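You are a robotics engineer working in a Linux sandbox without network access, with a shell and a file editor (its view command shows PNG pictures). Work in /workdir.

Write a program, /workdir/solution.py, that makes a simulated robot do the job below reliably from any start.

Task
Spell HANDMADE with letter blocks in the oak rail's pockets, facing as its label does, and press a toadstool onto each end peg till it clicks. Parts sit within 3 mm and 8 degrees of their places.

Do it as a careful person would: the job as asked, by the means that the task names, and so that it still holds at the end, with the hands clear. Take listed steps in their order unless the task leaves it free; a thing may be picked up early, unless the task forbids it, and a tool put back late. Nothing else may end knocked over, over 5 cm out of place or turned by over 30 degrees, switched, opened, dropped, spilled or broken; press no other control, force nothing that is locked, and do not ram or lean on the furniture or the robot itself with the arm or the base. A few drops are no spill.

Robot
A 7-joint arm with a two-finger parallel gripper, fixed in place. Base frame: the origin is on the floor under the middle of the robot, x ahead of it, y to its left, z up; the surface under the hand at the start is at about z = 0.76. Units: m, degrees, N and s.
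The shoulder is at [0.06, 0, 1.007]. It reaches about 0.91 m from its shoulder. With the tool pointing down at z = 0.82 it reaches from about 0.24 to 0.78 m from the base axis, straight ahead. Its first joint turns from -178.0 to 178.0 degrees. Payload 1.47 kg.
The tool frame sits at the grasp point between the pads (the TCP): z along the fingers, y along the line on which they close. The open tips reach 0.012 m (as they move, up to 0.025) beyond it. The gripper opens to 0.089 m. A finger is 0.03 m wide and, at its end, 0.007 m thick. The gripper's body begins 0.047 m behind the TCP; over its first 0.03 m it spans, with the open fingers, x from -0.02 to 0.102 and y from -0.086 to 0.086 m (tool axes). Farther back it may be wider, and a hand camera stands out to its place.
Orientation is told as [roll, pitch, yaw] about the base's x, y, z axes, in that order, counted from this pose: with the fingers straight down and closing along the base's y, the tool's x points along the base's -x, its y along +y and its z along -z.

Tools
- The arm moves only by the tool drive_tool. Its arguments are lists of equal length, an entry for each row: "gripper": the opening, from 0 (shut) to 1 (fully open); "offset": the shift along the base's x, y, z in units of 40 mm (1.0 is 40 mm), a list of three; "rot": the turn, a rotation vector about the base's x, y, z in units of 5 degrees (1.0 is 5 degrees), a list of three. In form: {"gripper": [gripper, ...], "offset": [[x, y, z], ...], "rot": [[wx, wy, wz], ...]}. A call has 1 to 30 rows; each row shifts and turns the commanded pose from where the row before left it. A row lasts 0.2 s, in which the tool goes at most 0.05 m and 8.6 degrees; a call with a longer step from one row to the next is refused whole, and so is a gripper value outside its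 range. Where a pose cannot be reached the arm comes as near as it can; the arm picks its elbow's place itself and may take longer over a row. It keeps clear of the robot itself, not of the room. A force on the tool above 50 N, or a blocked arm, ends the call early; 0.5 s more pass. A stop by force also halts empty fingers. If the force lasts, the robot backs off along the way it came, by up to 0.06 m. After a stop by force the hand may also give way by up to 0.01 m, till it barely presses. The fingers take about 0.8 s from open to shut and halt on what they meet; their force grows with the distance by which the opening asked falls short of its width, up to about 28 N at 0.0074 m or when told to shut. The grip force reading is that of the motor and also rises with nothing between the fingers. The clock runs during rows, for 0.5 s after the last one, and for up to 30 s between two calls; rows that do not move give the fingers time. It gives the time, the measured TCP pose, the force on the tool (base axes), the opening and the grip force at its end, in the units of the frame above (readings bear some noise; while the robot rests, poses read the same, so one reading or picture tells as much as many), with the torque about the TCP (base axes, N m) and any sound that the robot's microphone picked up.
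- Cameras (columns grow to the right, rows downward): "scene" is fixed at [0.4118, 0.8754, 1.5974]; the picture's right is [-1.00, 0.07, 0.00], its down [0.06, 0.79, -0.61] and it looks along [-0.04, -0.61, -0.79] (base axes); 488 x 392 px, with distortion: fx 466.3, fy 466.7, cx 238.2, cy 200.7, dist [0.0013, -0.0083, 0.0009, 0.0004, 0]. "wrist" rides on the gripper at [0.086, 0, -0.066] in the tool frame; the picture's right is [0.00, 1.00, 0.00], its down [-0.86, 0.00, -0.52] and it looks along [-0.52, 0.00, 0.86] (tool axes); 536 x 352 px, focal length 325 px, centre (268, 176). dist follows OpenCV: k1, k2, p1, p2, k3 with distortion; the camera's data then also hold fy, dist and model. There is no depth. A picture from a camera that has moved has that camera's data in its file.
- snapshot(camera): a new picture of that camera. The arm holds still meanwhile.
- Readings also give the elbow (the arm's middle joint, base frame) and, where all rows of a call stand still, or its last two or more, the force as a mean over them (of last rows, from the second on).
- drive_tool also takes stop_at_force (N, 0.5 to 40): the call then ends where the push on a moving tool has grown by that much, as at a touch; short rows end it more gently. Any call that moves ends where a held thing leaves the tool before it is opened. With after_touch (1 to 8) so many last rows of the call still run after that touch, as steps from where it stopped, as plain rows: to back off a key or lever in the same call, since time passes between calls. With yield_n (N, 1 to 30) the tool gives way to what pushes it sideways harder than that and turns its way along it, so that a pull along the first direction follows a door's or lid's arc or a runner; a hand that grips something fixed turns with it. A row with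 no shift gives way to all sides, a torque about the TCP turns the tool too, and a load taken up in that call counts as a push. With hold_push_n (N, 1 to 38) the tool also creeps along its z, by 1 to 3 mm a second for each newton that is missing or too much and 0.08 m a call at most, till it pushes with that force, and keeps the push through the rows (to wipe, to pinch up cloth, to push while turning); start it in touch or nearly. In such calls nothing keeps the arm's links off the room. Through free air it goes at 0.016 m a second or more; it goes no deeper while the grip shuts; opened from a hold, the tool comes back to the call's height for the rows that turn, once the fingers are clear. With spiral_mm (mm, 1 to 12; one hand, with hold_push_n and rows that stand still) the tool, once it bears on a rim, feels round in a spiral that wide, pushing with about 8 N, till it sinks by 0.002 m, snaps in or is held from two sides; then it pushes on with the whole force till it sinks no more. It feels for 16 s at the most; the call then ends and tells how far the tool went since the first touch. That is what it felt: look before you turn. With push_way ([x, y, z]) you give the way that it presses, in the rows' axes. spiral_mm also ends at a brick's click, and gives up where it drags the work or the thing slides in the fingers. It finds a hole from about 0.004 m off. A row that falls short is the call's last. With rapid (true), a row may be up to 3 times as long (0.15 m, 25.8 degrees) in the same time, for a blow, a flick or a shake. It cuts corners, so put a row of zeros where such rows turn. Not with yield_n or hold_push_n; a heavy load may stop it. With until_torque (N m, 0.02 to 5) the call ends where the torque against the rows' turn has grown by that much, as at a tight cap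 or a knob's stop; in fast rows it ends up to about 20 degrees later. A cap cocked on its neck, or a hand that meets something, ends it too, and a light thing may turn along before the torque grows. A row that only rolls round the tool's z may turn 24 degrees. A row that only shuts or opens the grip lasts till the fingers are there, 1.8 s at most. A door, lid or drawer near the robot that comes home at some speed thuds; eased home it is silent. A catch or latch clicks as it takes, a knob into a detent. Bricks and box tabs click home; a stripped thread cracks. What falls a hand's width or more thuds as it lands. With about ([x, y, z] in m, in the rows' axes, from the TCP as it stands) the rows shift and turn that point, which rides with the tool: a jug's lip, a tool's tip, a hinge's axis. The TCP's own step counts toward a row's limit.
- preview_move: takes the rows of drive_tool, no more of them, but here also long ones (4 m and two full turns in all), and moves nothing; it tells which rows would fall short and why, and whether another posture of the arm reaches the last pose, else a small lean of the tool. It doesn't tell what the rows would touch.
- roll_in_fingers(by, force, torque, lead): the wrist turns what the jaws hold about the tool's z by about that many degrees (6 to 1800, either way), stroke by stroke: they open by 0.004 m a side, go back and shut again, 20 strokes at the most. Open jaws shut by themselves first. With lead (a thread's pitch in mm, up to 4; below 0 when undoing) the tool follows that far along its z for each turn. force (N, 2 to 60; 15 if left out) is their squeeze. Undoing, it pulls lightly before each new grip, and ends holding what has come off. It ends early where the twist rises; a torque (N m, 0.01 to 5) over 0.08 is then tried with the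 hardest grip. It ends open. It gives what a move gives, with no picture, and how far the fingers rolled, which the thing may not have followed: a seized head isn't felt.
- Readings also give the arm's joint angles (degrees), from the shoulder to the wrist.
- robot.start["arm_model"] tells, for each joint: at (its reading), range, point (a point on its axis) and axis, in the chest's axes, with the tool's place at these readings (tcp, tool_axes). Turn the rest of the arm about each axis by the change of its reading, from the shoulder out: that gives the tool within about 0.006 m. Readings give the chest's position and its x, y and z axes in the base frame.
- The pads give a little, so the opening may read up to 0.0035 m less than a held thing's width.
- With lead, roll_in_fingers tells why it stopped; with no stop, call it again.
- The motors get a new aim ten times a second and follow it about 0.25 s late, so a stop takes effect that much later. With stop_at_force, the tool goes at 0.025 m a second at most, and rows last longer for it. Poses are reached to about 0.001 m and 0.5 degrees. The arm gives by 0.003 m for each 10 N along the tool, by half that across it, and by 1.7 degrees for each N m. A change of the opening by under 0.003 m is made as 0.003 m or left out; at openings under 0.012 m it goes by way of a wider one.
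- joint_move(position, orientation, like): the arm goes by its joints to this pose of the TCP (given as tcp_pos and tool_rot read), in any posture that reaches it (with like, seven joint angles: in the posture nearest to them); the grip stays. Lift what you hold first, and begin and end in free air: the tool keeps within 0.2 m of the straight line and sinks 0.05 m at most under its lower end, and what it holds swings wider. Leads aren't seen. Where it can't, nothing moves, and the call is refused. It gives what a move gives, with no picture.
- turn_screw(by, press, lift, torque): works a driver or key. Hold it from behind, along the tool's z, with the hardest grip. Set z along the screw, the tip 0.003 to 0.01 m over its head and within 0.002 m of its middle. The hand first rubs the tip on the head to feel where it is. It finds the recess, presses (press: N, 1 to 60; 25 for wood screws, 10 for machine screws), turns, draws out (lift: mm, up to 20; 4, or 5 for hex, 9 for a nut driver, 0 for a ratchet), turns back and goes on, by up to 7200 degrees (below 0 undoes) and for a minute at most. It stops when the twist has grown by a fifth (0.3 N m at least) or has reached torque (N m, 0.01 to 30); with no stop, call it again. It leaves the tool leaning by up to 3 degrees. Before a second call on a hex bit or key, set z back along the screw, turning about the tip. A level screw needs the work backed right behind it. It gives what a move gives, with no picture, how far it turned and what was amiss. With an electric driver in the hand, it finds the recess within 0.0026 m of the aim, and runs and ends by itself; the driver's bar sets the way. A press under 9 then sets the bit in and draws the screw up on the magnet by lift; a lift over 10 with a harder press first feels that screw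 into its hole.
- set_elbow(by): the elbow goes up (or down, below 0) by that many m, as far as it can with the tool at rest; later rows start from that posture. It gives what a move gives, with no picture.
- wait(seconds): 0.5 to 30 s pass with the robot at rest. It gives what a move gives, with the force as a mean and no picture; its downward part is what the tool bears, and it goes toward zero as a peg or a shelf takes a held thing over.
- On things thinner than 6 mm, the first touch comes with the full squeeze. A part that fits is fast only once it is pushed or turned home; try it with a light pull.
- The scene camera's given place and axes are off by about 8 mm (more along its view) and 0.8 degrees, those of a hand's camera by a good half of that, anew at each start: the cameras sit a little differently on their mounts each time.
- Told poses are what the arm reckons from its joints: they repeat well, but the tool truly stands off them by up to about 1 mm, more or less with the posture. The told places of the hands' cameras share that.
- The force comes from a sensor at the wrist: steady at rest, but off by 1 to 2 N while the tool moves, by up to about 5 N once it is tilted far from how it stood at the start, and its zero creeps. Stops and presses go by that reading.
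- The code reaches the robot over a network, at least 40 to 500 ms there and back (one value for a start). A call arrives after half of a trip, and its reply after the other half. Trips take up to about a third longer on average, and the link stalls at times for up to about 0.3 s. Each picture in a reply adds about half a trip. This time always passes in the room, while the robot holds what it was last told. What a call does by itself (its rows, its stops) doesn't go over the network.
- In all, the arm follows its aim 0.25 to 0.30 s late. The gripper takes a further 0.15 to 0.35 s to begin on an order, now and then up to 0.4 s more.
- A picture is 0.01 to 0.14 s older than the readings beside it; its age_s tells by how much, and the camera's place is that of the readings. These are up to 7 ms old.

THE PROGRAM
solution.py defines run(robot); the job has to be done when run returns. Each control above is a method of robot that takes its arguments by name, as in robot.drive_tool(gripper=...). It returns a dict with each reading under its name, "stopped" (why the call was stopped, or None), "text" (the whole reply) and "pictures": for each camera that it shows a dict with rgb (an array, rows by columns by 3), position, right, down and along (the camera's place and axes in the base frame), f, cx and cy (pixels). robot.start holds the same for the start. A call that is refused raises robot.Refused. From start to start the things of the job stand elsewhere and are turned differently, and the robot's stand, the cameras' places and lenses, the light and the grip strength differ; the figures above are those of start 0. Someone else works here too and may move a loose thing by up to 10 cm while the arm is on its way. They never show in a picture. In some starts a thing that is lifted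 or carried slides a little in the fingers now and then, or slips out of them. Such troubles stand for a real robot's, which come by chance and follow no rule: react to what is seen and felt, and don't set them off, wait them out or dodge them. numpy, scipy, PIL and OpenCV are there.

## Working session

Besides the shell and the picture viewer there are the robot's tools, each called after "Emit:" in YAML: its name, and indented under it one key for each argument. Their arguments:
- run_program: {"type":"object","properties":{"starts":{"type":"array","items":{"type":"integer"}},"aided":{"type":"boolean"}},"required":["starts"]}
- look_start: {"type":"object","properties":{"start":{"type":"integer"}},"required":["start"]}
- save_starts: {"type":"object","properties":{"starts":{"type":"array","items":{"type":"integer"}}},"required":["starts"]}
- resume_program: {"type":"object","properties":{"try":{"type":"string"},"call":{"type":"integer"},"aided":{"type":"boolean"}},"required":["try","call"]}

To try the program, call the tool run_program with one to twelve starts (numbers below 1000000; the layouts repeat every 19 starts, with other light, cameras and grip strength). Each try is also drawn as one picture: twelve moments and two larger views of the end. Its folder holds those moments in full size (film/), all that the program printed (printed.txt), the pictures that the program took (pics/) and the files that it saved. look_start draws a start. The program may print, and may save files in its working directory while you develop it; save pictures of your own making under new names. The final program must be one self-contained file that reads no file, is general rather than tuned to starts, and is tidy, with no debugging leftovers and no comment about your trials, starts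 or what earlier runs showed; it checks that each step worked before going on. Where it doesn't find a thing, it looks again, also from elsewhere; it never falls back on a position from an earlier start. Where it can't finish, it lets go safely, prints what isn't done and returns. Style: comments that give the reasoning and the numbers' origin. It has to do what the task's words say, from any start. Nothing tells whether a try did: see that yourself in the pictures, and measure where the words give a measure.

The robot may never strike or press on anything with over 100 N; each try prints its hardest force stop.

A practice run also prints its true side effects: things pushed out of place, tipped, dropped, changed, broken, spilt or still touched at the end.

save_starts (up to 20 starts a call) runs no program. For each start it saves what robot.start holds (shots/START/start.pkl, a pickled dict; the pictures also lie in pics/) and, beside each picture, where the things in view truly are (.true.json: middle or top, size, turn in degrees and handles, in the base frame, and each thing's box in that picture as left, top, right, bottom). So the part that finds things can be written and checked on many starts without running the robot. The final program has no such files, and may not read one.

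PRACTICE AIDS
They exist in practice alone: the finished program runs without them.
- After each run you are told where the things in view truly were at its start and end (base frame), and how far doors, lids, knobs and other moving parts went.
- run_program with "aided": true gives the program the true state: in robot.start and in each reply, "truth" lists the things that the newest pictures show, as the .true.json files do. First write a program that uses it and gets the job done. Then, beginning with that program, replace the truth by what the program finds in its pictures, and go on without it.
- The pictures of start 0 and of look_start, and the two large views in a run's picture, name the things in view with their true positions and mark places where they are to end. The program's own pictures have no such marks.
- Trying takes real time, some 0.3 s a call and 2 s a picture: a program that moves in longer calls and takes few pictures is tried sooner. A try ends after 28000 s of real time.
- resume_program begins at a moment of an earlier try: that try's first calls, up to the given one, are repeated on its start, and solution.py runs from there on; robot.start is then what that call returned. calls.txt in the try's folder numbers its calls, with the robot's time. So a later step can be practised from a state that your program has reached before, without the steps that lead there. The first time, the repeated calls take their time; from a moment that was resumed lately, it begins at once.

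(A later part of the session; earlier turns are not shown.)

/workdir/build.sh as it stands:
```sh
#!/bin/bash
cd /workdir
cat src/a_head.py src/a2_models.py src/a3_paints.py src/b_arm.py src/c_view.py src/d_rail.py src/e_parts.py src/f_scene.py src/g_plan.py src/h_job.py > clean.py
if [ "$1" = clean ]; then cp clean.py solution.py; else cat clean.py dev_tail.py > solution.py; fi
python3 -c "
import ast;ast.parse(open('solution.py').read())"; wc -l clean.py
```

```bash
cd /workdir && cat src/a2_models.py src/a3_paints.py src/b_arm.py | cut -c1-125
```

```text
# ---------------------------------------------------------------- the things of the job
# Sizes are in metres and are the parts' own, measured from close-up pictures.

WORD = "HANDMADE"
TOADSTOOL = "toadstool"
TABLE_Z = 0.76                               # from the task; the survey refines it

# Rail frame: middle of its top face, x in reading direction, the label on the -y side.
RAIL = np.array([0.46, 0.07, 0.04])
POCKET = np.array([0.0356, 0.0236, 0.012])
POCKET_X = (np.arange(8) - 3.5) * 0.044
PEG_X, PEG_HEIGHT = (-0.203, 0.203), 0.011

# Block frame: its middle, z up, the front letter on the -y face. Edges are eased by about 1 mm.
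BLOCK = np.array([0.034, 0.022, 0.05])
CORNERS = np.array(list(itertools.product((-1, 1), repeat=3)))
BLOCK_HULL = np.concatenate([CORNERS * (BLOCK / 2 - 0.0009 * (1 - axis)) for axis in np.eye(3)])

# Toadstool frame: half way up its axis. The cap is a short drum, from its rim up to its dome.
CAP_RADIUS, FOOT_RADIUS, NECK_RADIUS, TOADSTOOL_HEIGHT = 0.019, 0.0113, 0.0096, 0.047
RIM_Z, DOME_Z, TOP_Z = 0.001, 0.0062, 0.0232
SUNK = 0.004      # on its head it settles this far into the cloth, and it comes up again when it is gripped

# The ten places as (kind, pose in the rail's frame), in the order of the task.
SLOTS = [(letter, pose(place=[x, 0, BLOCK[2] / 2 - POCKET[2]])) for letter, x in zip(WORD, POCKET_X)]
SLOTS += [(TOADSTOOL, pose(place=[x, 0, TOADSTOOL_HEIGHT / 2])) for x in PEG_X]


def lathe(profile, count=32):
    angles = np.linspace(0, 2 * np.pi, count, endpoint=False)
    return np.array([[r * np.cos(a), r * np.sin(a), z] for r, z in profile for a in angles])


CAP_PROFILE = [(CAP_RADIUS, RIM_Z)] + [(CAP_RADIUS * np.cos(a), DOME_Z + (TOP_Z - DOME_Z) * np.sin(a))
                                       for a in np.radians([0, 12, 24, 36, 48, 60, 72, 86])]
CAP_HULL = lathe(CAP_PROFILE)
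STEM_HULL = lathe([(FOOT_RADIUS - 0.0008, -TOADSTOOL_HEIGHT / 2), (FOOT_RADIUS, 0.0008 - TOADSTOOL_HEIGHT / 2),
                   (NECK_RADIUS, RIM_Z)])


def block_skin():
    """Points spread over the painted surface, and for each its outward normal times its area."""
    cells = (np.arange(6) + 0.5) / 6 - 0.5
    spots = list(itertools.product(range(3), (-1, 1), cells, cells))
    return (np.array([np.roll([side / 2, u, v], axis) * BLOCK for axis, side, u, v in spots]),
            np.array([np.roll([side, 0, 0], axis) * BLOCK.prod() / BLOCK[axis] / 36 for axis, side, _, _ in spots]))


def lathe_skin(profile):
    rings = lathe(profile, 20).reshape(-1, 20, 3)
    a, b = rings[:-1], rings[1:]
    c, d = np.roll(a, -1, axis=1), np.roll(b, -1, axis=1)
    return ((a + b + c + d) / 4).reshape(-1, 3), (np.cross(d - a, b - c) / 2).reshape(-1, 3)


SKINS = collections.defaultdict(block_skin, {
    TOADSTOOL: lathe_skin([(NECK_RADIUS, RIM_Z)] + CAP_PROFILE),
    "stem": lathe_skin([(0, -TOADSTOOL_HEIGHT / 2), *zip(np.linspace(FOOT_RADIUS, NECK_RADIUS, 5),
                                                         np.linspace(-TOADSTOOL_HEIGHT / 2, RIM_Z, 5))])})


def box(low, high, frame=np.eye(4)):
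    """A solid as (frame at its middle, half sizes)."""
    low, high = np.minimum(low, high), np.maximum(low, high)
    return frame @ pose(place=(low + high) / 2), (high - low) / 2


def rail_box(rail):
    return box([-RAIL[0] / 2, -RAIL[1] / 2, -RAIL[2]], [RAIL[0] / 2, RAIL[1] / 2, 0], rail)


def solids(kind, frame):
    if kind != TOADSTOOL:
        return [(frame, BLOCK / 2)]
    # Three turned boxes come near enough to the round cap.
    side, top = 0.8 * CAP_RADIUS, TOADSTOOL_HEIGHT / 2
    cap = [box([-side, -side, RIM_Z], [side, side, top - 0.003], frame @ pose(rot_z(a))) for a in (0, 30, 60)]
    return cap + [box([-0.009, -0.009, -top], [0.009, 0.009, top], frame)]


def hull_points(kind):
    """The points that a part can rest on."""
    if kind != TOADSTOOL:
        return BLOCK_HULL
    return np.minimum(np.concatenate([CAP_HULL, STEM_HULL]), [1, 1, TOP_Z - SUNK])


def fingertip(opening):
    """How far the tips stand beyond the TCP: they swing on 55 mm links (25 mm shut, 12 mm open)."""
    return 0.0255 - 0.055 + np.sqrt(0.055 ** 2 - (opening / 2 - 0.009) ** 2)


# Tip, shank, knuckle and link of a finger as (thickness, from, to behind the tip).
FINGER = ((0.007, 0, 0.018), (0.0125, 0.018, 0.040), (0.021, 0.040, 0.055), (0.04, 0.055, 0.09))
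# The same with its steps filled in, since an edge that passes close by would catch on them.
PADDED_FINGER = ((0.008, 0, 0.007), (0.0125, 0.007, 0.022), (0.017, 0.022, 0.036), (0.021, 0.036, 0.055),
                 (0.04, 0.055, 0.09))


def finger_boxes(opening, tool=np.eye(4), shape=FINGER):
    tip = fingertip(opening)
    return [box([-0.015, side * opening / 2, tip - far], [0.015, side * (opening / 2 + thick), tip - near], tool)
            for side in (-1, 1) for thick, near, far in shape]


# Paints as (hue from, to, softness), (saturation for 0, for 1), (value for 0, for 1). The spans reach
# from the lit top faces to the side faces, which the cloth tints yellow. Paint only proposes a block:
# its letter has to be read too. F and W aren't in the word, but they stand in the hand's way.
PAINTS = {
    "H": ((-2, 17, 6), (0.45, 0.58), (0.06, 0.12)),
    "A": ((195, 230, 15), (0.15, 0.28), (0.05, 0.10)),
    "N": ((72, 130, 12), (0.2, 0.3), (0.05, 0.10)),
    "D": ((21, 28, 3), (0.56, 0.66), (0.10, 0.18)),
    "M": ((262, 325, 20), (0.18, 0.28), (0.05, 0.10)),
    "E": ((-35, 7, 8), (0.10, 0.2), (0.15, 0.25)),
    "F": ((150, 186, 10), (0.2, 0.32), (0.05, 0.10)),
    "W": ((0, 360, 1), (0.8, 0.7), (0.36, 0.26)),
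    TOADSTOOL: ((-4, 14, 6), (0.35, 0.48), (0.08, 0.15)),
    "stem": ((20, 60, 15), (0.56, 0.46), (0.15, 0.25)),
    "wood": ((20, 36, 5), (0.12, 0.25), (0.05, 0.12)),
    "cloth": ((42, 62, 3), (0.40, 0.50), (0.1, 0.2)),
}
# Overexposure cuts off the red of the two lightest paints, and it turns black to grey.
OVEREXPOSED = {
    "D": ((21, 39, 3), (0.40, 0.52), (0.94, 0.98)),
    "E": ((-55, 7, 8), (0.05, 0.12), (0.94, 0.98)),
    "W": ((0, 360, 1), (0.45, 0.35), (0.50, 0.42)),
}

# Middle lines of the letters' strokes in mm, as printed 15 mm tall on a block's top.
STROKES = {
    "H": [[(-4.7, -8), (-4.7, 8)], [(4.7, -8), (4.7, 8)], [(-4.7, 0.3), (4.7, 0.3)]],
    "A": [[(-5.9, -8), (-0.3, 7.5), (0.3, 7.5), (5.9, -8)], [(-3.5, -2.7), (3.5, -2.7)]],
    "N": [[(-4.8, -8), (-4.8, 7.5), (-4.2, 7.5), (4.2, -7.5), (4.8, -7.5), (4.8, 8)]],
    "D": [[(-4.6, -6.3), (-4.6, 6.3), (0.5, 6.3), (3.8, 4.8), (5.4, 1.5), (5.4, -1.5), (3.8, -4.8), (0.5, -6.3),
           (-4.6, -6.3)]],
    "M": [[(-6.2, -8), (-6.2, 7.5), (-4.8, 7.5), (0, -7), (4.8, 7.5), (6.2, 7.5), (6.2, -8)]],
    "E": [[(4.6, 6.3), (-4.2, 6.3), (-4.2, -6.3), (4.8, -6.3)], [(-4.2, 0.2), (4.0, 0.2)]],
    "F": [[(4.2, 6.3), (-3.9, 6.3), (-3.9, -8)], [(-3.9, -0.3), (3.8, -0.3)]],
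    "W": [[(-8.6, 8), (-4.4, -7.5), (0, 7.2), (4.4, -7.5), (8.6, 8)]],
}
GLYPH_CELL, GLYPH_HALF = 0.00075, 12      # a letter's drawing has 25 x 25 cells


def draw_glyph(strokes):
    fine = 8 * 0.001 / GLYPH_CELL          # pixels per mm: drawn eight times finer, then shrunk
    side = (2 * GLYPH_HALF + 1) * 8
    canvas = np.zeros((side, side), np.uint8)
    lines = [np.round(np.array(line) * fine + side / 2).astype(np.int32) for line in strokes]
    cv2.polylines(canvas, lines, False, 255, int(2.8 * fine))
    canvas[abs(np.arange(side) - side / 2) > 7.5 * fine] = 0
    small = cv2.resize(canvas.astype(np.float32) / 255, None, fx=1 / 8, fy=1 / 8, interpolation=cv2.INTER_AREA)
    return cv2.GaussianBlur(small, (0, 0), 1.0)


GLYPHS = {letter: draw_glyph(strokes) for letter, strokes in STROKES.items()}
# The lettered faces as (plane, size of the letter against the one on top).
FACES = ((pose(place=[0, 0, BLOCK[2] / 2]), 1.0), (pose(rot_x(90), [0, -BLOCK[1] / 2, 0.0045]), 1.57))
# A block's outline is the same after each of these turns; only its letters tell them apart.
FLIPS = [pose(axes) for axes in (np.eye(3), rot_z(180), rot_x(180), rot_y(180))]


# ---------------------------------------------------------------- the arm

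FULL_OPENING = 0.089
CAMERA = np.array([0.086, 0, -0.066])   # its place on the tool; it looks 31.2 degrees off the fingers
ROW_SHIFT, ROW_TURN = 0.045, 8.0   # a little under the limits of a row (0.05 m, 8.6 degrees)


class Trouble(Exception):
    """A step didn't work out; the part is looked for and tried again."""


class Stuck(Trouble):
    """Trying again at once wouldn't help; it may once other parts are out of the way."""


class FellShort(Trouble):
    """The arm couldn't follow its rows."""


class Arm:
    """Moves the tool, and knows where it can go."""

    def __init__(self, robot):
        self.robot = robot
        self.reply = robot.start
        self.opening = FULL_OPENING
        self.clicks = 0
        # Link lengths from the arm's own model: points 1, 3, 5 are shoulder, elbow and wrist.
        model = robot.start["arm_model"]
        points, last_axis = np.array(model["point"]), np.array(model["axis"][6])
        self.shoulder = points[1] + robot.start["chest position"]
        self.stretch = norm(points[3] - points[1]) + norm(points[5] - points[3])
        hand = np.array(model["tcp"]) - points[5]
        self.hand_length = abs(hand @ last_axis)
        self.hand_offset = norm(np.cross(hand, last_axis))

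    @property
    def tool(self):
        axes = Rotation.from_euler("xyz", self.reply["tool_rot"], degrees=True).as_matrix()
        return pose(axes @ DOWN, self.reply["tcp_pos"])

    @property
    def width(self):
        return self.reply["gripper_width"]

    @property
    def push(self):
        return norm(self.reply["wrist_force"])

    def polar(self, frame):
        """A pose as radius, bearing, height, lean (2) and twist about the shoulder's axis.

        The last joint has its stops where the twist is 0 or -360, so paths that are
        straight in these numbers neither cross the stops nor cut in toward the base."""
        offset = frame[:3, 3] - self.shoulder
        bearing = heading(offset)
        axes = rot_z(-bearing) @ frame[:3, :3]
        lean = levelling(-UP, axes[:, 2])
        twist = heading((lean.T @ axes @ DOWN)[:, 0]) % 360 - 360
        return np.array([norm(offset[:2]), bearing, frame[2, 3], *turn_of(lean)[:2], twist])

    def from_polar(self, numbers):
        radius, bearing, height, lean_x, lean_y, twist = numbers
        place = self.shoulder * [1, 1, 0] + rot_z(bearing) @ [radius, 0, height]
        return pose(rot_z(bearing) @ turn([lean_x, lean_y, 0]) @ rot_z(twist) @ DOWN, place)

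    def slack(self, frame):
        """Distance from the shoulder to the wrist, and how much of the stretch that leaves."""
        along = frame[:3, 2]
        flange = frame[:3, 3] - self.hand_length * along - self.shoulder
        axial = flange @ along
        span = np.hypot(axial, norm(flange - axial * along) - self.hand_offset)
        return span, self.stretch - span

    def reaches(self, frame, spare=0.008):
        span, left = self.slack(frame)
        radius, _, _, _, _, twist = self.polar(frame)
        return left > spare and span > 0.19 and radius > 0.2 and -338 < twist < -22

    def rows(self, here, frames, step, spin_step=ROW_TURN):
        """Rows that lead from one pose through the others."""
        offsets, turns = [], []
        for goal in frames:
            a, b = self.polar(here), self.polar(goal)
            count = max(1, int(norm(goal[:3, 3] - here[:3, 3]) / step))
            while True:
                way = [here] + [self.from_polar(a + (b - a) * k / count) for k in range(1, count)] + [goal]
                shifts = [q[:3, 3] - p[:3, 3] for p, q in zip(way, way[1:])]
                spins = [turn_of(q[:3, :3] @ p[:3, :3].T) for p, q in zip(way, way[1:])]
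                if max(map(norm, shifts)) <= step and max(map(norm, spins)) <= spin_step:
                    break
                count += 1
            offsets += [(shift / 0.04).tolist() for shift in shifts]
            turns += [(spin / 5).tolist() for spin in spins]
            here = goal
        return offsets, turns

    def drive(self, offsets, turns, **options):
        grip = [float(np.clip(self.opening / FULL_OPENING, 0, 1))] * len(offsets)
        self.reply = self.robot.drive_tool(gripper=grip, offset=offsets, rot=turns, **options)
        self.clicks += "snap" in self.reply["text"] or "click" in self.reply["text"]
        if "out of reach" in self.reply["text"] or "robot's body" in str(self.reply["stopped"]):
            raise FellShort("the arm couldn't go all the way")
        return self.reply["stopped"]

    def go(self, *frames, opening=None, step=ROW_SHIFT, **options):
        """Move through the poses and come to rest; returns None, or why the move ended early.

        Rows count from the pose that was read, so a move also makes up for the last one's error."""
        if opening is not None:
            self.opening = opening
        offsets, turns = (rows + [[0, 0, 0]] for rows in self.rows(self.tool, frames, step))
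        for first in range(0, len(offsets), 30):
            stopped = self.drive(offsets[first:first + 30], turns[first:first + 30], **options)
            if stopped:
                return stopped
        return None

    def nudge(self, by):
        """Shift the commanded pose; against something firm, that changes the push instead of the place."""
        self.drive([(by / 4 / 0.04).tolist()] * 4, [[0, 0, 0]] * 4)

    def grip(self, opening):
        self.opening = opening
        self.drive([[0, 0, 0]], [[0, 0, 0]])

    def straighten(self):
        """Take the posture that `polar` and `slack` reckon with: elbow up, last joint half way between its stops."""
        bearing = float(self.polar(self.tool)[1])
        for radius in (0.42, 0.42, 0.5, 0.35):
            goal = self.from_polar([radius, bearing, TABLE_Z + 0.32, 0, 0, -180])
            angles = Rotation.from_matrix(goal[:3, :3] @ DOWN).as_euler("xyz", degrees=True)
            try:
                self.reply = self.robot.joint_move(position=goal[:3, 3].tolist(), orientation=angles.tolist(),
                                                   like=[bearing, -11, 0, 110, 0, 81, 0])
                return
            except self.robot.Refused:
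                # With the elbow far out to one side, the hand would swing too wide on the way.
                self.reply = self.robot.set_elbow(by=0.3)

    def could_go(self, *frames):
        """Asks the robot, which also knows its joints' stops and its own body."""
        offsets, turns = self.rows(self.tool, frames, 0.15, 25.0)
        if len(offsets) > 30:
            return False
        try:
            reply = self.robot.preview_move(gripper=[1.0] * len(offsets), offset=offsets, rot=turns)
        except self.robot.Refused:
            return False
        return "row" not in str(reply.get("would fall short"))


def camera_aim(target, bearing, pitch, distance):
    """Tool pose that puts the target in the middle of the wrist picture.

    The camera looks toward `bearing`, `pitch` degrees off straight down."""
    axes = rot_z(bearing) @ DOWN @ rot_y(31.2 - pitch)
    sight = axes @ [-0.518, 0, 0.855]
    return pose(axes, np.asarray(target) - distance * sight - axes @ CAMERA)
```

```bash
cd /workdir && cat src/c_view.py src/d_rail.py
```

```text
# ---------------------------------------------------------------- pictures

CLOTH = np.array([1.165, 1.0, 0.47])   # the cloth's colour over its green; serves as white balance


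def ramp(values, zero, one):
    return np.clip((values - zero) / (one - zero), 0, 1)


def box_distance(points, solid):
    """Signed distance of points from a box, negative inside."""
    frame, half = solid
    gap = np.abs((points - frame[:3, 3]) @ frame[:3, :3]) - half
    return np.linalg.norm(np.maximum(gap, 0), axis=-1) + np.minimum(gap.max(axis=-1), 0)


def in_sight(eye, points, boxes, margin=0.0):
    """Which points none of the boxes hides from the eye."""
    clear = np.ones(points.shape[:-1], bool)
    for frame, half in boxes:
        start = (eye - frame[:3, 3]) @ frame[:3, :3]
        way = (points - eye) @ frame[:3, :3] + 1e-12
        low, high = (-half - margin - start) / way, (half + margin - start) / way
        enter, leave = np.minimum(low, high).max(axis=-1), np.maximum(low, high).min(axis=-1)
        clear &= ~((enter < leave) & (enter < 1) & (leave > 0))
    return clear


def balanced(rgb):
    """The picture without its colour cast.

    A cast can turn the cloth from hue 46 to orange or to lime, so it is first sought widely.
    It is then measured again without the greens and without what is overexposed."""
    gains, value = np.ones(3, np.float32), rgb.max(axis=2)
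    for greenest, brightest in ((110, np.inf), (64, 0.97)):
        hue, saturation, _ = cv2.split(cv2.cvtColor(rgb * gains, cv2.COLOR_RGB2HSV))
        cloth = (hue > 36) & (hue < greenest) & (saturation > 0.35) & (value > 0.25) & (value < brightest)
        if cloth.sum() > 2000:
            seen = np.median(rgb[cloth], axis=0)
            gains = np.float32(CLOTH * seen[1] / seen)
    return rgb * gains


class View:
    """One picture with its camera's pose, and the fingers that stand in it."""

    def __init__(self, picture, mount=np.eye(4), fingers=()):
        u, _, vt = np.linalg.svd(np.array([picture[key] for key in ("right", "down", "along")]).T)
        self.told = pose(u @ vt, picture["position"])
        self.frame = self.told @ mount
        self.fingers = list(fingers)
        self.focal = picture["f"]
        self.matrix = np.array([[self.focal, 0, picture["cx"]],
                                [0, picture.get("fy", self.focal), picture["cy"]], [0, 0, 1]])
        rgb = np.asarray(picture["rgb"], np.float32) / 255
        if picture.get("dist") is not None:
            rgb = cv2.undistort(rgb, self.matrix, np.asarray(picture["dist"], float))
        self.size = np.array(rgb.shape[1::-1])
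        # The lens blurs in linear light, so only there does an edge's steepest point stay put.
        self.light = cv2.GaussianBlur(rgb ** 2.2, (0, 0), 0.7)
        smooth = cv2.GaussianBlur(rgb, (0, 0), 0.6)
        self.rgb = balanced(smooth)
        # The value is that before balancing, so that 1 means overexposed.
        self.hsv = np.dstack([cv2.cvtColor(self.rgb, cv2.COLOR_RGB2HSV)[..., :2], smooth.max(axis=2)])
        # White ink on any of the paints stands out in the weakest colour channel.
        self.ink = np.log(self.rgb.min(axis=2) + 0.06)
        self.masks = {}

    @property
    def place(self):
        return self.frame[:3, 3]

    def project(self, points):
        rays = ((points - self.place) @ self.frame[:3, :3]) @ self.matrix.T
        return rays[..., :2] / np.maximum(rays[..., 2:], 1e-3)

    def rays(self, pixels):
        pixels = np.asarray(pixels, float)
        flat = np.concatenate([pixels, np.ones_like(pixels[..., :1])], axis=-1)
        return unit(flat @ np.linalg.inv(self.matrix).T @ self.frame[:3, :3].T)

    def on_level(self, pixels, height):
        rays = self.rays(pixels)
        return self.place + rays * (height - self.place[2]) / np.minimum(rays[..., 2:], -0.05)

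    @staticmethod
    def sample(image, pixels):
        flat = np.clip(pixels, -10, 2000).astype(np.float32).reshape(-1, pixels.shape[-2], 2)
        values = cv2.remap(image, flat, None, cv2.INTER_LINEAR, borderMode=cv2.BORDER_REPLICATE)
        return values.reshape(pixels.shape[:-1] + image.shape[2:])

    def shows(self, points, others=(), border=3.0, margin=0.0012):
        """Which points lie in the picture and are not hidden by a finger or one of the other boxes."""
        pixels = self.project(points)
        shown = ((pixels > border) & (pixels < self.size - 1 - border)).all(axis=-1)
        shown &= (points - self.place) @ self.frame[:3, 2] > 0.03
        return shown & in_sight(self.place, points, self.fingers + list(others), margin)

    def uncovered(self, others=(), margin=0.002):
        """The pixels that neither a finger nor one of the other boxes takes up."""
        mask = np.ones(self.size[::-1], np.float32)
        for frame, half in self.fingers + list(others):
            corners = apply(frame, CORNERS * (half + margin))
            if ((corners - self.place) @ self.frame[:3, 2]).min() > 0.005:
                cv2.fillConvexPoly(mask, cv2.convexHull(self.project(corners).astype(np.int32)), 0)
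        return mask

    def flatten(self, image, plane, span, cell):
        """The image laid onto the xy plane of a frame, over +-span; columns run along x, rows along y."""
        count = np.round(np.asarray(span) / cell).astype(int)
        local = inverse(self.frame) @ plane @ pose(place=[*(-count * cell), 0])
        warp = self.matrix @ np.column_stack([local[:3, 0] * cell, local[:3, 1] * cell, local[:3, 3]])
        return cv2.warpPerspective(image, warp, tuple(2 * count + 1), flags=cv2.INTER_LINEAR | cv2.WARP_INVERSE_MAP)

    def paint(self, name):
        """How much each pixel looks like one of the PAINTS, from 0 to 1."""
        def likeness(hues, saturations, values):
            (hue_from, hue_to, soft), (hue, saturation, value) = hues, cv2.split(self.hsv)
            off = abs((hue - (hue_from + hue_to) / 2 + 180) % 360 - 180) - (hue_to - hue_from) / 2
            return np.float32(ramp(off, soft, 0) * ramp(saturation, *saturations) * ramp(value, *values))

        if name not in self.masks:
            self.masks[name] = np.max([likeness(*looks[name]) for looks in (PAINTS, OVEREXPOSED) if name in looks], 0)
        return self.masks[name]


class Edges:
    """Where a picture shows the edges of a model.

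    Each model point comes with the outward normal of the plane through its edge and the
    camera. `offsets` is how many pixels further out the edge was seen, and `gradients` how
    many pixels the point goes outward per metre that it moves."""

    def __init__(self, view, points, normals, reach, inside=None, darker=None):
        self.points = points
        self.painted = inside is not None
        across = (normals @ view.frame[:3, :3])[:, :2]
        depth = (points - view.place) @ view.frame[:3, 2]
        self.gradients = normals * (view.focal / depth / np.linalg.norm(across, axis=1))[:, None]
        self.offsets, self.found = np.zeros(len(points)), np.zeros(len(points), bool)
        if not len(points):
            return
        steps = np.arange(-reach - 2, reach + 2.01, 0.5)
        pixels = view.project(points)[:, None] + steps[:, None] * unit(across)[:, None]
        colours = view.sample(view.rgb, pixels)
        change = colours[:, 5:-3] - colours[:, 3:-5]
        strength = np.linalg.norm(change, axis=2)
        if darker is not None:
            strength[darker] *= change[darker].sum(axis=2) > 0
        appeal = np.sqrt(strength) * np.exp(-0.3 * (steps[4:-4] / reach) ** 2)
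        if inside is not None:
            paint = view.sample(inside, pixels)
            appeal *= (0.2 + paint[:, :-8]) * (1.3 - paint[:, 8:])
        rows, best = np.arange(len(points)), appeal.argmax(axis=1)
        # Within a pixel of that choice, the steepest point in linear light is the edge.
        light = view.sample(view.light, pixels)
        level = np.sqrt(light[rows, best + 2] + light[rows, best + 6] + 0.01)
        slope = np.linalg.norm((light[:, 2:] - light[:, :-2]) / level[:, None], axis=2)
        near = best[:, None] + np.arange(1, 6)
        peak = near[rows, slope[rows[:, None], near].argmax(axis=1)]
        before, at, after = (slope[rows, peak + k] for k in (-1, 0, 1))
        bend = np.minimum(before - 2 * at + after, -1e-9)
        self.offsets = steps[peak + 1] + 0.5 * np.clip(0.5 * (before - after) / bend, -1, 1)
        self.found = (strength[rows, best] > 0.018) & (at >= before) & (at >= after)

    def by_motion(self, centre, axes):
        """Pixels per shift (m) and turn (radians) of the model about a centre, in the given axes."""
        return np.hstack([self.gradients @ axes, np.cross(self.points - centre, self.gradients) @ axes])

    def agreeing(self, within=1.0):
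        return self.found & (abs(self.offsets) < within)


def solve(rows, offsets, state, sigma, tolerance):
    """The step that best explains the offsets, with outliers weighed down and a prior on state + step.

    An edge point counts as good to 0.5 px: neighbours share their errors."""
    step = np.zeros(len(state))
    for scale in (3, 2, 1, 1):
        weights = 4 / (1 + ((offsets - rows @ step) / (scale * tolerance)) ** 2)
        scaled = rows * sigma
        normal = scaled.T @ (scaled * weights[:, None]) + np.eye(len(state))
        step = sigma * np.linalg.solve(normal, scaled.T @ (weights * offsets) - state / sigma)
    return step


def moved(frame, step, axes):
    return pose(turn(np.degrees(axes @ step[3:])) @ frame[:3, :3], frame[:3, 3] + axes @ step[:3])


def freedom(shifts, turns):
    """How far a fit may go from its first guess: millimetres and degrees."""
    return np.r_[np.array(shifts) / 1000, np.radians(turns)]


def fit(frame, measure, sigma, reaches, axes=np.eye(3)):
    """Move a frame until its model's edges lie on those seen; also gives the edges of the result.

    Shade on eased edges makes a painted outline look up to a pixel too narrow or too wide all
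    round. That is solved for as a seventh unknown, lest it be taken for a change of distance."""
    state = np.zeros(7)
    for reach in reaches:
        edges = measure(frame, reach)
        rows = np.concatenate([np.c_[e.by_motion(frame[:3, 3], axes), np.full(len(e.points), e.painted)][e.found]
                               for e in edges])
        offsets = np.concatenate([e.offsets[e.found] for e in edges]) - rows[:, 6] * state[6]
        step = solve(rows, offsets, state, np.r_[sigma, 0.3], max(0.4, reach / 5))
        frame, state = moved(frame, step[:6], axes), state + step
    edges = measure(frame, 2)
    for e in edges:
        e.offsets -= e.painted * np.clip(state[6], -0.6, 0.6)
    return frame, edges


def support(edges):
    """Share and number of the model's visible edge points that the pictures bear out."""
    agree = np.concatenate([e.agreeing() for e in edges])
    return agree.sum() / max(len(agree), 1), int(agree.sum())


# ---------------------------------------------------------------- seeing the rail

def rectangle(middle_x, size, spacing):
    """Points along a rectangle's sides with their outward normals."""
    rows = []
    for axis, side in itertools.product((0, 1), (-1, 1)):
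        length = size[1 - axis] - 0.005
        for along in np.linspace(-length / 2, length / 2, max(3, int(length / spacing))):
            point, normal = np.array([middle_x, 0.0, 0.0]), np.zeros(3)
            point[axis] += side * size[axis] / 2
            point[1 - axis] += along
            normal[axis] = side
            rows.append(np.r_[point, normal])
    return np.array(rows)


POCKET_RIMS = np.concatenate([rectangle(x, POCKET, 0.004) for x in POCKET_X])
RAIL_RIMS = np.concatenate([POCKET_RIMS, rectangle(0, RAIL, 0.004)])


def rail_edges(view, rail, reach, others=()):
    points, outward = apply(rail, RAIL_RIMS[:, :3]), RAIL_RIMS[:, 3:] @ rail[:3, :3].T
    normals = unit(np.cross(np.cross(UP, outward), points - view.place))
    normals *= np.sign((normals * outward).sum(axis=1))[:, None]
    shown = view.shows(points, others, border=reach + 2, margin=0.002)
    in_pocket = np.arange(len(points)) < len(POCKET_RIMS)
    return Edges(view, points[shown], normals[shown], reach, darker=in_pocket[shown])


def match_rail(view, guess, span, yaws, cell, others=(), margin=0.002):
    """Slide a drawing of the rail over the picture laid flat at the rail's height.

    Pockets count by their dark insides, the outline by any change of colour, the top by
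    being wooden. Returns (score, frame); a whole rail in plain view scores about 1.2."""
    half = np.round((RAIL[:2] / 2 + 0.008) / cell).astype(int)
    x, y = np.meshgrid(*(np.arange(-n, n + 1) * cell for n in half))
    pocket_x = abs(x[..., None] - POCKET_X).min(axis=2)
    pockets = ramp(pocket_x - POCKET[0] / 2, cell, -cell) * ramp(abs(y) - POCKET[1] / 2, cell, -cell)
    top = ramp(abs(x) - RAIL[0] / 2, cell, -cell) * ramp(abs(y) - RAIL[1] / 2, cell, -cell)
    drawings = [-np.gradient(pockets, axis=1), -np.gradient(pockets, axis=0),
                abs(np.gradient(top, axis=1)), abs(np.gradient(top, axis=0)), top - pockets]
    drawings = [(weight * d / abs(d).sum()).astype(np.float32)
                for weight, d in zip((0.5, 0.4, 0.25, 0.4, 0.6), drawings)]
    # Where the picture could show a part of the drawing and doesn't, that counts against the place.
    drawings.append(-0.3 * sum(abs(d) for d in drawings))
    layers = np.dstack([np.log(view.rgb + 0.05), view.paint("wood")])
    valid = view.uncovered(others, margin)
    best = (-np.inf, guess)
    for yaw in yaws:
        plane, extent = guess @ pose(rot_z(yaw)), half * cell + span
        flat = view.flatten(layers, plane, extent, cell)
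        seen = cv2.erode(view.flatten(valid, plane, extent, cell), np.ones((5, 5))) > 0.99
        slopes = [cv2.Sobel(flat[..., :3], -1, *order) / 8 for order in ((1, 0), (0, 1))]
        features = [np.clip(s.mean(axis=2) / 0.1, -1, 1) for s in slopes]
        features += [np.clip(np.linalg.norm(s, axis=2) / 0.15, 0, 1) for s in slopes]
        features += [flat[..., 3], np.float32(1)]
        score = sum(cv2.matchTemplate(f * seen, d, cv2.TM_CCORR) for f, d in zip(features, drawings))
        _, peak, _, at = cv2.minMaxLoc(score)
        if peak > best[0]:
            shift = (np.array(at) - (np.array(score.shape[::-1]) - 1) / 2) * cell
            best = (peak, plane @ pose(place=[*shift, 0]))
    return best


def search_rail(view, level):
    """The best place for the rail anywhere in a picture."""
    middle = view.on_level(view.size / 2, level)
    _, rail = match_rail(view, pose(place=middle), 0.5, np.arange(-90, 90, 3.0), 0.004)
    return match_rail(view, rail, 0.05, np.arange(-3, 3.1, 0.75), 0.002)


def count_pockets(views, rail):
    """One view of a part of the rail can be off by whole pockets; all views together settle it."""
    places = [rail @ pose(place=[k * (POCKET_X[1] - POCKET_X[0]), 0, 0]) for k in range(-3, 4)]
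    return max(places, key=lambda p: sum(match_rail(v, p, 0.018, [0], 0.003, margin=0.007)[0] for v in views))


def sight_rail(view, rail):
    """The rail's frame and edges as one view alone has them.

    A camera that sits nearer or farther than told changes the picture's scale, and the drawing
    may then match half a pocket off. So three heights are tried."""
    starts = [match_rail(view, shifted(rail, UP * height), 0.02, (-1.5, 0, 1.5), 0.0015, margin=0.007)[1]
              for height in (-0.012, 0, 0.012)]
    fits = [fit(start, lambda frame, reach: [rail_edges(view, frame, reach)], freedom((8, 8, 8), (0.7, 0.7, 1.5)),
                (8, 6, 4, 3, 2)) for start in starts + [rail]]
    return max(fits, key=lambda fitted: support(fitted[1])[0] ** 2 * support(fitted[1])[1])


def calibrate(views, rail):
    """Find the rail's pose and the wrist camera's true mount together, from views on all sides.

    The mount's priors are the task's (5 mm, more along its view, and 0.6 degrees). Each view also
    gets a small error of its own, since the arm stands up to 1 mm off the pose that it tells.
    Also returns how many views agree with the result."""
    used, sightings = [], []
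    for view in views:
        seen, edges = sight_rail(view, rail)
        share, count = support(edges)
        if share > 0.6 and count > 70:
            used.append(view)
            sightings.append((edges[0], seen))
    mount, slips = np.eye(4), [np.eye(4) for _ in used]
    sigma = np.r_[freedom((50, 50, 1.0), (0.1, 0.1, 5)), freedom((5, 5, 9), (0.6, 0.6, 0.6)),
                  np.tile(freedom((0.4, 0.4, 0.4), (0.05, 0.05, 0.05)), len(used))]
    state = np.zeros(len(sigma))
    for reach in (None, None, 3, 2, 2) if used else ():
        rows, offsets = [], []
        for k, view in enumerate(used):
            camera = view.told @ mount @ slips[k]
            if reach:
                view.frame = camera
                edges = rail_edges(view, rail, reach)
                seen, gap = rail, 0.0
            else:
                # At first the edges are those of the view's own fit, which may lie many pixels off.
                edges, seen = sightings[k]
                expected = apply(view.frame @ inverse(camera) @ rail @ inverse(seen), edges.points)
                gap = (edges.gradients * (edges.points - expected)).sum(axis=1)
            block = np.zeros((len(edges.points), len(sigma)))
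            block[:, :6] = edges.by_motion(seen[:3, 3], np.eye(3))
            block[:, 6:12] = block[:, 12 + 6 * k:18 + 6 * k] = -edges.by_motion(view.place, view.frame[:3, :3])
            good = edges.found if reach else edges.agreeing()
            rows.append(block[good])
            offsets.append((edges.offsets + gap)[good])
        step = solve(np.concatenate(rows), np.concatenate(offsets), state, sigma, 0.4 if reach else 3.0)
        state += step
        rail = moved(rail, step[:6], np.eye(3))
        mount, *slips = [f @ moved(np.eye(4), s, np.eye(3)) for f, s in zip([mount] + slips, step[6:].reshape(-1, 6))]
    for view in views:
        view.frame = view.told @ mount
    agreeing = sum(support([rail_edges(view, rail, 2)])[0] > 0.7 for view in used)
    return pose(rot_z(heading(rail[:3, 0])), rail[:3, 3]), mount, agreeing


def label_contrast(views, rail, side):
    """How much paler than the bare wood beside it the middle of a long side looks, or None if unseen.

    The label covers +-0.1 m along the rail, from 9 to 33 mm under the top."""
    x, z = np.meshgrid(np.arange(-0.2, 0.2, 0.004), (-0.016, -0.021, -0.026))
    points = apply(rail, np.stack([x, np.full_like(x, side * RAIL[1] / 2), z], axis=-1))
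    middle, beside = [], []
    for view in views:
        facing = unit(view.place - points) @ rail[:3, 1] * side > 0.2
        shown = view.shows(points) & facing
        saturation = view.sample(view.hsv, view.project(points))[..., 1]
        middle += list(saturation[shown & (abs(x) < 0.09)])
        beside += list(saturation[shown & (abs(x) > 0.11)])
    return np.median(beside) - np.median(middle) if min(len(middle), len(beside)) > 40 else None
```

```bash
cd /workdir && cat src/e_parts.py
```

```text
# ---------------------------------------------------------------- seeing blocks and toadstools

ON_TABLE = freedom((6, 6, 0.3), (0.05, 0.05, 10))
TUMBLED = freedom((4, 4, 4), (8, 8, 8))
STEPS = np.array(list(itertools.product((0, -1, 1), repeat=3)))
GOOD_FIT = 0.6      # share of the edge points: a part bears out about 0.9, clutter of its colour under 0.55


def outline(view, hull):
    """Points 2.5 px apart along the silhouette of a convex body, with their outward normals."""
    pixels = view.project(hull)
    order = cv2.convexHull(pixels.astype(np.float32), returnPoints=False).ravel()
    order = np.r_[order, order[0]]
    along = np.r_[0, np.cumsum(np.linalg.norm(np.diff(pixels[order], axis=0), axis=1))]
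    at = np.arange(0.01, along[-1], max(2.5, along[-1] / 150))
    piece = np.searchsorted(along, at) - 1
    sides = np.diff(hull[order], axis=0)[piece]
    points = hull[order[piece]] + sides * ((at - along[piece]) / np.diff(along)[piece])[:, None]
    normals = unit(np.cross(sides, points - view.place))
    return points, normals * np.sign(((points - hull.mean(axis=0)) * normals).sum(axis=1))[:, None]


def creases(view, frame):
    """Points along those edges of a block where two faces meet that both look at the camera."""
    eye = apply(inverse(frame), view.place)
    facing = abs(eye) - BLOCK / 2 > 0.2 * norm(eye)
    points, normals = [np.zeros((0, 3))], [np.zeros((0, 3))]
    for axis in range(3):
        if facing[axis - 1] and facing[axis - 2]:
            line = np.tile(np.sign(eye) * (BLOCK / 2 - 0.00045), (8, 1))
            line[:, axis] = np.linspace(-0.35, 0.35, 8) * BLOCK[axis]
            points.append(apply(frame, line))
            normals.append(unit(np.cross(frame[:3, axis], points[-1] - view.place)))
    return np.concatenate(points), np.concatenate(normals)


def silhouette(view, hull):
    return cv2.convexHull(np.clip(view.project(hull), -2000, 2000).astype(np.float32))


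def beside(view, hull, points, gap):
    """Which points are seen at least so many pixels outside a body's silhouette."""
    shape = silhouette(view, hull)
    return np.array([cv2.pointPolygonTest(shape, tuple(map(float, p)), True) < -gap for p in view.project(points)])


def from_below(view, toadstool):
    return apply(inverse(toadstool), view.place)[2] < RIM_Z


def part_edges(view, kind, frame, reach, others=()):
    def seen(points, normals, paint):
        shown = view.shows(points, others, border=reach + 1)
        return Edges(view, points[shown], normals[shown], reach, inside=paint and view.paint(paint))

    if kind != TOADSTOOL:
        edges = [seen(*outline(view, apply(frame, BLOCK_HULL)), kind)]
        return edges + [seen(*creases(view, frame), None)] * (reach <= 4)
    # Seen from above its rim the cap hides some of the stem; from below it is the other way round.
    bodies = [(apply(frame, CAP_HULL), kind), (apply(frame, STEM_HULL), "stem")]
    (near, near_paint), (far, far_paint) = bodies[::-1] if from_below(view, frame) else bodies
    points, normals = outline(view, far)
    clear = beside(view, near, points, 3)
    return [seen(*outline(view, near), near_paint), seen(points[clear], normals[clear], far_paint)]


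def fit_part(views, kind, frame, sigma, reaches=(4, 3, 2), others=(), axes=np.eye(3)):
    """The part's pose by its edges, and the share and number of edge points that agree."""
    def measure(guess, reach):
        return [e for view in views for e in part_edges(view, kind, guess, reach, others)]

    fitted, edges = fit(frame, measure, sigma, reaches, axes)
    if kind == TOADSTOOL:
        # It is round, so a turn about its own axis means nothing.
        fitted = pose(levelling(frame[:3, 2], fitted[:3, 2]) @ frame[:3, :3], fitted[:3, 3])
    return (fitted, *support(edges))


def glyph_match(view, kind, plane, scale, slack):
    """How well the letter is found on a plane within some cells of its middle, and where."""
    cell = GLYPH_CELL * scale
    patch = view.flatten(view.ink, plane, [(GLYPH_HALF + slack) * cell] * 2, cell)
    glyph = GLYPHS[kind]
    _, match, _, at = cv2.minMaxLoc(cv2.matchTemplate(patch, glyph, cv2.TM_CCOEFF_NORMED))
    # Grain on a blank face may look like anything, but it is faint: ink is at least 0.12 lighter.
    contrast = match * patch[at[1]:at[1] + len(glyph), at[0]:at[0] + len(glyph)].std() / glyph.std()
    return match * ramp(contrast, 0.03, 0.12), (np.array(at) - slack) * cell


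def on_letter(view, kind, frame):
    """A block's pose shifted along a lettered face, by up to 12 mm, till the letter is where it is seen."""
    for face, scale in FACES if kind != TOADSTOOL else ():
        plane = frame @ face
        if unit(view.place - plane[:3, 3]) @ plane[:3, 2] > 0.3:
            match, shift = glyph_match(view, kind, plane, scale, 16)
            if match > 0.65:
                yield shifted(frame, plane[:3, :2] @ shift)


def read_letters(view, kind, frame, others=()):
    """For each flip and lettered face: the weighted match of the letter there, and the weight."""
    readings = np.zeros((len(FLIPS), len(FACES), 2))
    for (i, flip), (j, (face, scale)) in itertools.product(enumerate(FLIPS), enumerate(FACES)):
        plane = frame @ flip @ face
        sight = view.place - plane[:3, 3]
        # A letter that is squeezed to under 6 px can't be read; from 12 px on it is plain.
        weight = ramp(0.015 * scale * view.focal * (sight @ plane[:3, 2]) / (sight @ sight), 6, 12)
        spots = np.array(list(itertools.product((-1, 0, 1), (-1, 0, 1), (0,)))) * 0.008 * scale
        if weight > 0 and view.shows(apply(plane, spots), others).all():
            readings[i, j] = weight * glyph_match(view, kind, plane, scale, 2)[0], weight
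    return readings


def letter_evidence(readings):
    """For each flip: above 0 where letters are seen as they should be, below 0 where a face is blank."""
    match, weight = readings[..., 0], readings[..., 1]
    return ((match - 0.45 * weight) / np.maximum(weight, 1)).sum(axis=1)


def skin_in_view(view, kind, frames):
    """For one pose or many: the points of the painted surface, and how many pixels each takes up."""
    points, normals = SKINS[kind]
    axes = np.swapaxes(frames[..., :3, :3], -1, -2)
    points = points @ axes + frames[..., None, :3, 3]
    sight = view.place - points
    depth = np.maximum(-sight @ view.frame[:3, 2], 0.03)
    return points, np.maximum((normals @ axes * sight).sum(axis=-1), 0) * view.focal ** 2 / depth ** 3


def cover(view, kind, frame, others=(), paint=None):
    """The share of a part that is in open view, and the share of that which shows its paint, or another."""
    points, areas = skin_in_view(view, kind, frame)
    if kind == TOADSTOOL and from_below(view, frame):
        areas = areas * beside(view, apply(frame, STEM_HULL), points, 0)
    shown = areas * view.shows(points, others)
    painted = shown * view.sample(view.paint(paint or kind), view.project(points))
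    return shown.sum() / max(areas.sum(), 1e-9), painted.sum() / max(shown.sum(), 1e-9)


class Covering:
    """Scores many poses at once by how much paint, and how little else, their silhouettes take in."""

    def __init__(self, views, kind, others=()):
        self.layers = []
        for view in views:
            # Closing the mask makes letters and dots a part of the painted body.
            paint = cv2.morphologyEx(view.paint(kind), cv2.MORPH_CLOSE, np.ones((9, 9)))
            free = view.uncovered(others, margin=0)
            free[[0, -1]] = free[:, [0, -1]] = 0
            self.layers.append((view, kind, (2 * paint - 1) * free))
            if kind == TOADSTOOL:
                self.layers.append((view, "stem", (2 * view.paint("stem") - 1) * free * (1 - paint)))

    def best(self, frames, count):
        frames, score = np.array(frames), 0
        for view, body, gain in self.layers:
            points, areas = skin_in_view(view, body, frames)
            score = score + (areas * view.sample(gain, view.project(points))).sum(axis=1)
        return frames[np.argsort(-score)[:count]]

    def climb(self, frame):
        """The best pose near by, found in ever smaller steps."""
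        for size in (1, 1, 1, 0.5, 0.5, 0.5, 0.25, 0.25):
            for scale in (freedom((4, 4, 4), (0, 0, 0)), freedom((0, 0, 0), (10, 10, 10))):
                frame = self.best([moved(frame, size * scale * np.tile(step, 2), np.eye(3)) for step in STEPS], 1)[0]
        return frame


def dotted(view, frame):
    """Whether a red cap bears white dots, which tells it from spools, pens and the red block."""
    shape = silhouette(view, apply(frame, CAP_HULL * 0.92))
    inside = np.zeros(view.size[::-1], np.uint8)
    cv2.fillConvexPoly(inside, np.round(shape).astype(np.int32), 1)
    if not inside.any():
        return False
    white = (view.ink > np.median(view.ink[inside > 0]) + 0.3) & (inside > 0)
    sizes = cv2.connectedComponentsWithStats(white.astype(np.uint8))[2][1:, cv2.CC_STAT_AREA] / inside.sum()
    return ((sizes > 0.003) & (sizes < 0.08)).sum() >= 2 and white.sum() < 0.3 * inside.sum()


def peaks(image, least, spacing):
    tops = (image == cv2.dilate(image, np.ones((spacing, spacing)))) & (image > least)
    rows, columns = np.nonzero(tops)
    return np.column_stack([columns, rows])[np.argsort(-image[rows, columns])]


def standing_guesses(view, kind, table, others):
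    """Places where a part of this kind may stand upright on the table."""
    height = TOADSTOOL_HEIGHT if kind == TOADSTOOL else BLOCK[2]
    level = table + (0.7 * height if kind == TOADSTOOL else height)
    plane, span, cell = pose(place=view.on_level(view.size / 2, level)), np.array([0.4, 0.4]), 0.002
    free = view.uncovered(others)
    paint = view.flatten(view.paint(kind) * free, plane, span, cell)
    if kind == TOADSTOOL:
        score = cv2.GaussianBlur(paint, (0, 0), 5) - 0.6 * cv2.GaussianBlur(paint, (0, 0), 12)
        spots = peaks(score, 0.25, 9)
    else:
        ink = view.flatten(view.ink, plane, span, cell)
        blot = cv2.GaussianBlur(ink, (0, 0), 2.2) - cv2.GaussianBlur(ink, (0, 0), 4.5)
        unexplained = view.flatten(free, plane, span, cell) > 0.5
        spots = peaks(blot * (cv2.GaussianBlur(paint, (0, 0), 7) > 0.15) * unexplained, 0.015, 7)
    for spot in spots[:12]:
        place = apply(plane, [*(spot * cell - span), 0])
        if kind == TOADSTOOL:
            yield pose(place=[*place[:2], table + height / 2])
            continue
        tries = [(*glyph_match(view, kind, pose(rot_z(yaw), place), 1.0, 7), yaw) for yaw in range(0, 360, 10)]
        match, shift, yaw = max(tries, key=lambda t: t[0])
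        if match > 0.62:
            yield pose(rot_z(yaw), place) @ pose(place=[*shift, -height / 2])


def standing_parts(view, table, others):
    """The upright parts in a picture, other than those in the given boxes, as (kind, frame)."""
    found = []
    for kind in [*STROKES, TOADSTOOL]:
        # Letters take up more of the paint than dots do, and purple side faces look black beside yellow.
        plain = {TOADSTOOL: 0.57, "M": 0.28}.get(kind, 0.42)
        for guess in standing_guesses(view, kind, table, others):
            frame, share, count = fit_part([view], kind, guess, ON_TABLE, (5, 4, 3, 2), others)
            _, painted = cover(view, kind, frame, others)
            if kind == TOADSTOOL:
                marked = 0.4 if dotted(view, frame) else -1
            elif kind == "W" and cover(view, kind, frame, others, "M")[1] > plain / 3:
                continue      # an M seen from behind reads as a W, but its top is purple
            else:
                marked = letter_evidence(read_letters(view, kind, frame, others))[:2].max()
            # A letter that is too small to read has to be made up for by a very true outline.
            if marked >= 0 and share > (GOOD_FIT if marked > 0.2 else 0.82) and count > 25 and painted > plain:
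                found.append((marked + share + painted, kind, frame))
    kept = []
    for _, kind, frame in sorted(found, key=lambda f: -f[0]):
        if all(norm((frame - other)[:2, 3]) > 0.02 for _, other in kept):
            kept.append((kind, frame))
    return kept


def paint_patches(view, kind, table, others):
    """Middles of the patches of a paint that are about as large as a part and that no known part explains."""
    paint = cv2.morphologyEx(view.paint(kind), cv2.MORPH_CLOSE, np.ones((5, 5))) * view.uncovered(others)
    mask = cv2.morphologyEx((paint > 0.6).astype(np.uint8), cv2.MORPH_OPEN, np.ones((5, 5)))
    _, _, stats, middles = cv2.connectedComponentsWithStats(mask)
    for pixels, middle in zip(stats[1:, cv2.CC_STAT_AREA], middles[1:]):
        place = view.on_level(middle, table + 0.02)
        depth = (place - view.place) @ view.frame[:3, 2]
        # A block shows 750 to 2200 square mm; less if it is partly hidden, more if it lies on the rail.
        if 0.0003 < pixels * (depth / view.focal) ** 2 < 0.004 and depth < 0.5:
            yield place


def crossing(views, places):
    """The point nearest to the lines from each camera through its place."""
    across = [np.eye(3) - np.outer(*[unit(place - view.place)] * 2) for view, place in zip(views, places)]
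    pull = 0.02 * np.eye(3)      # keeps the answer near the places where the lines are all but parallel
    return np.linalg.solve(sum(across) + pull, sum(a @ p for a, p in zip(across, places)) + pull @ places[0])


def any_pose(views, kind, middle, others, rail):
    """The pose of a part that may lie or lean in any way, with the share of its edges that agree."""
    if kind == TOADSTOOL:
        turns = [rot_z(a) @ rot_x(b) for b in range(0, 181, 18) for a in range(0, 360, 15)]
        starts = [pose(axes, middle - axes[:, 2] * DOME_Z) for axes in turns]
    else:
        turns = itertools.product(range(0, 360, 15), range(0, 91, 15), range(0, 180, 15))
        starts = [pose(rot_z(a) @ rot_x(b) @ rot_z(c), middle) for a, b, c in turns if b or not c]
    covering, tried = Covering(views, kind, others), []
    for start in covering.best(starts, 150):
        if len(tried) < 8 and all(abs(np.diag(start[:3, :3].T @ other[:3, :3])).min() < 0.9 for other in tried):
            tried.append(start)
    # It may also have come down in a pocket or on a peg, where the rail hides some of it.
    seats = [rail @ seat for _, seat in SLOTS if norm((rail @ seat)[:3, 3] - middle) < 0.045]
    fits = [fit_part(views, kind, guess, TUMBLED, (7, 5, 4, 3, 2), others + [rail_box(rail)])
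            for guess in [*map(covering.climb, tried), *seats]]
    return max(fits, key=lambda f: f[1] * f[2])[:2]


def levelled(axes):
    """The axes turned so that the one nearest to the vertical is vertical."""
    k = abs(axes[2]).argmax()
    return levelling(axes[:, k] * np.sign(axes[2, k]), UP) @ axes


def resting(kind, axes, spot, table):
    """The pose of a part that is turned like this and rests on the table."""
    return pose(axes, [*spot[:2], table - (hull_points(kind) @ axes[2]).min()])
```

```bash
cd /workdir && ./build.sh clean && awk 'length>120' solution.py | wc -l && cp solution.py final_047.py && rm -rf src_047 && cp -r src src_047 && grep -n "open(\|pickle\|truth\|import " solution.py; python3 -m pyflakes solution.py 2>&1 | head
```

```text
2096 clean.py
0
11:import collections
12:import contextlib
13:import functools
14:import itertools
16:import cv2
17:import numpy as np
18:from scipy.spatial.transform import Rotation
python3.13: No module named pyflakes
```

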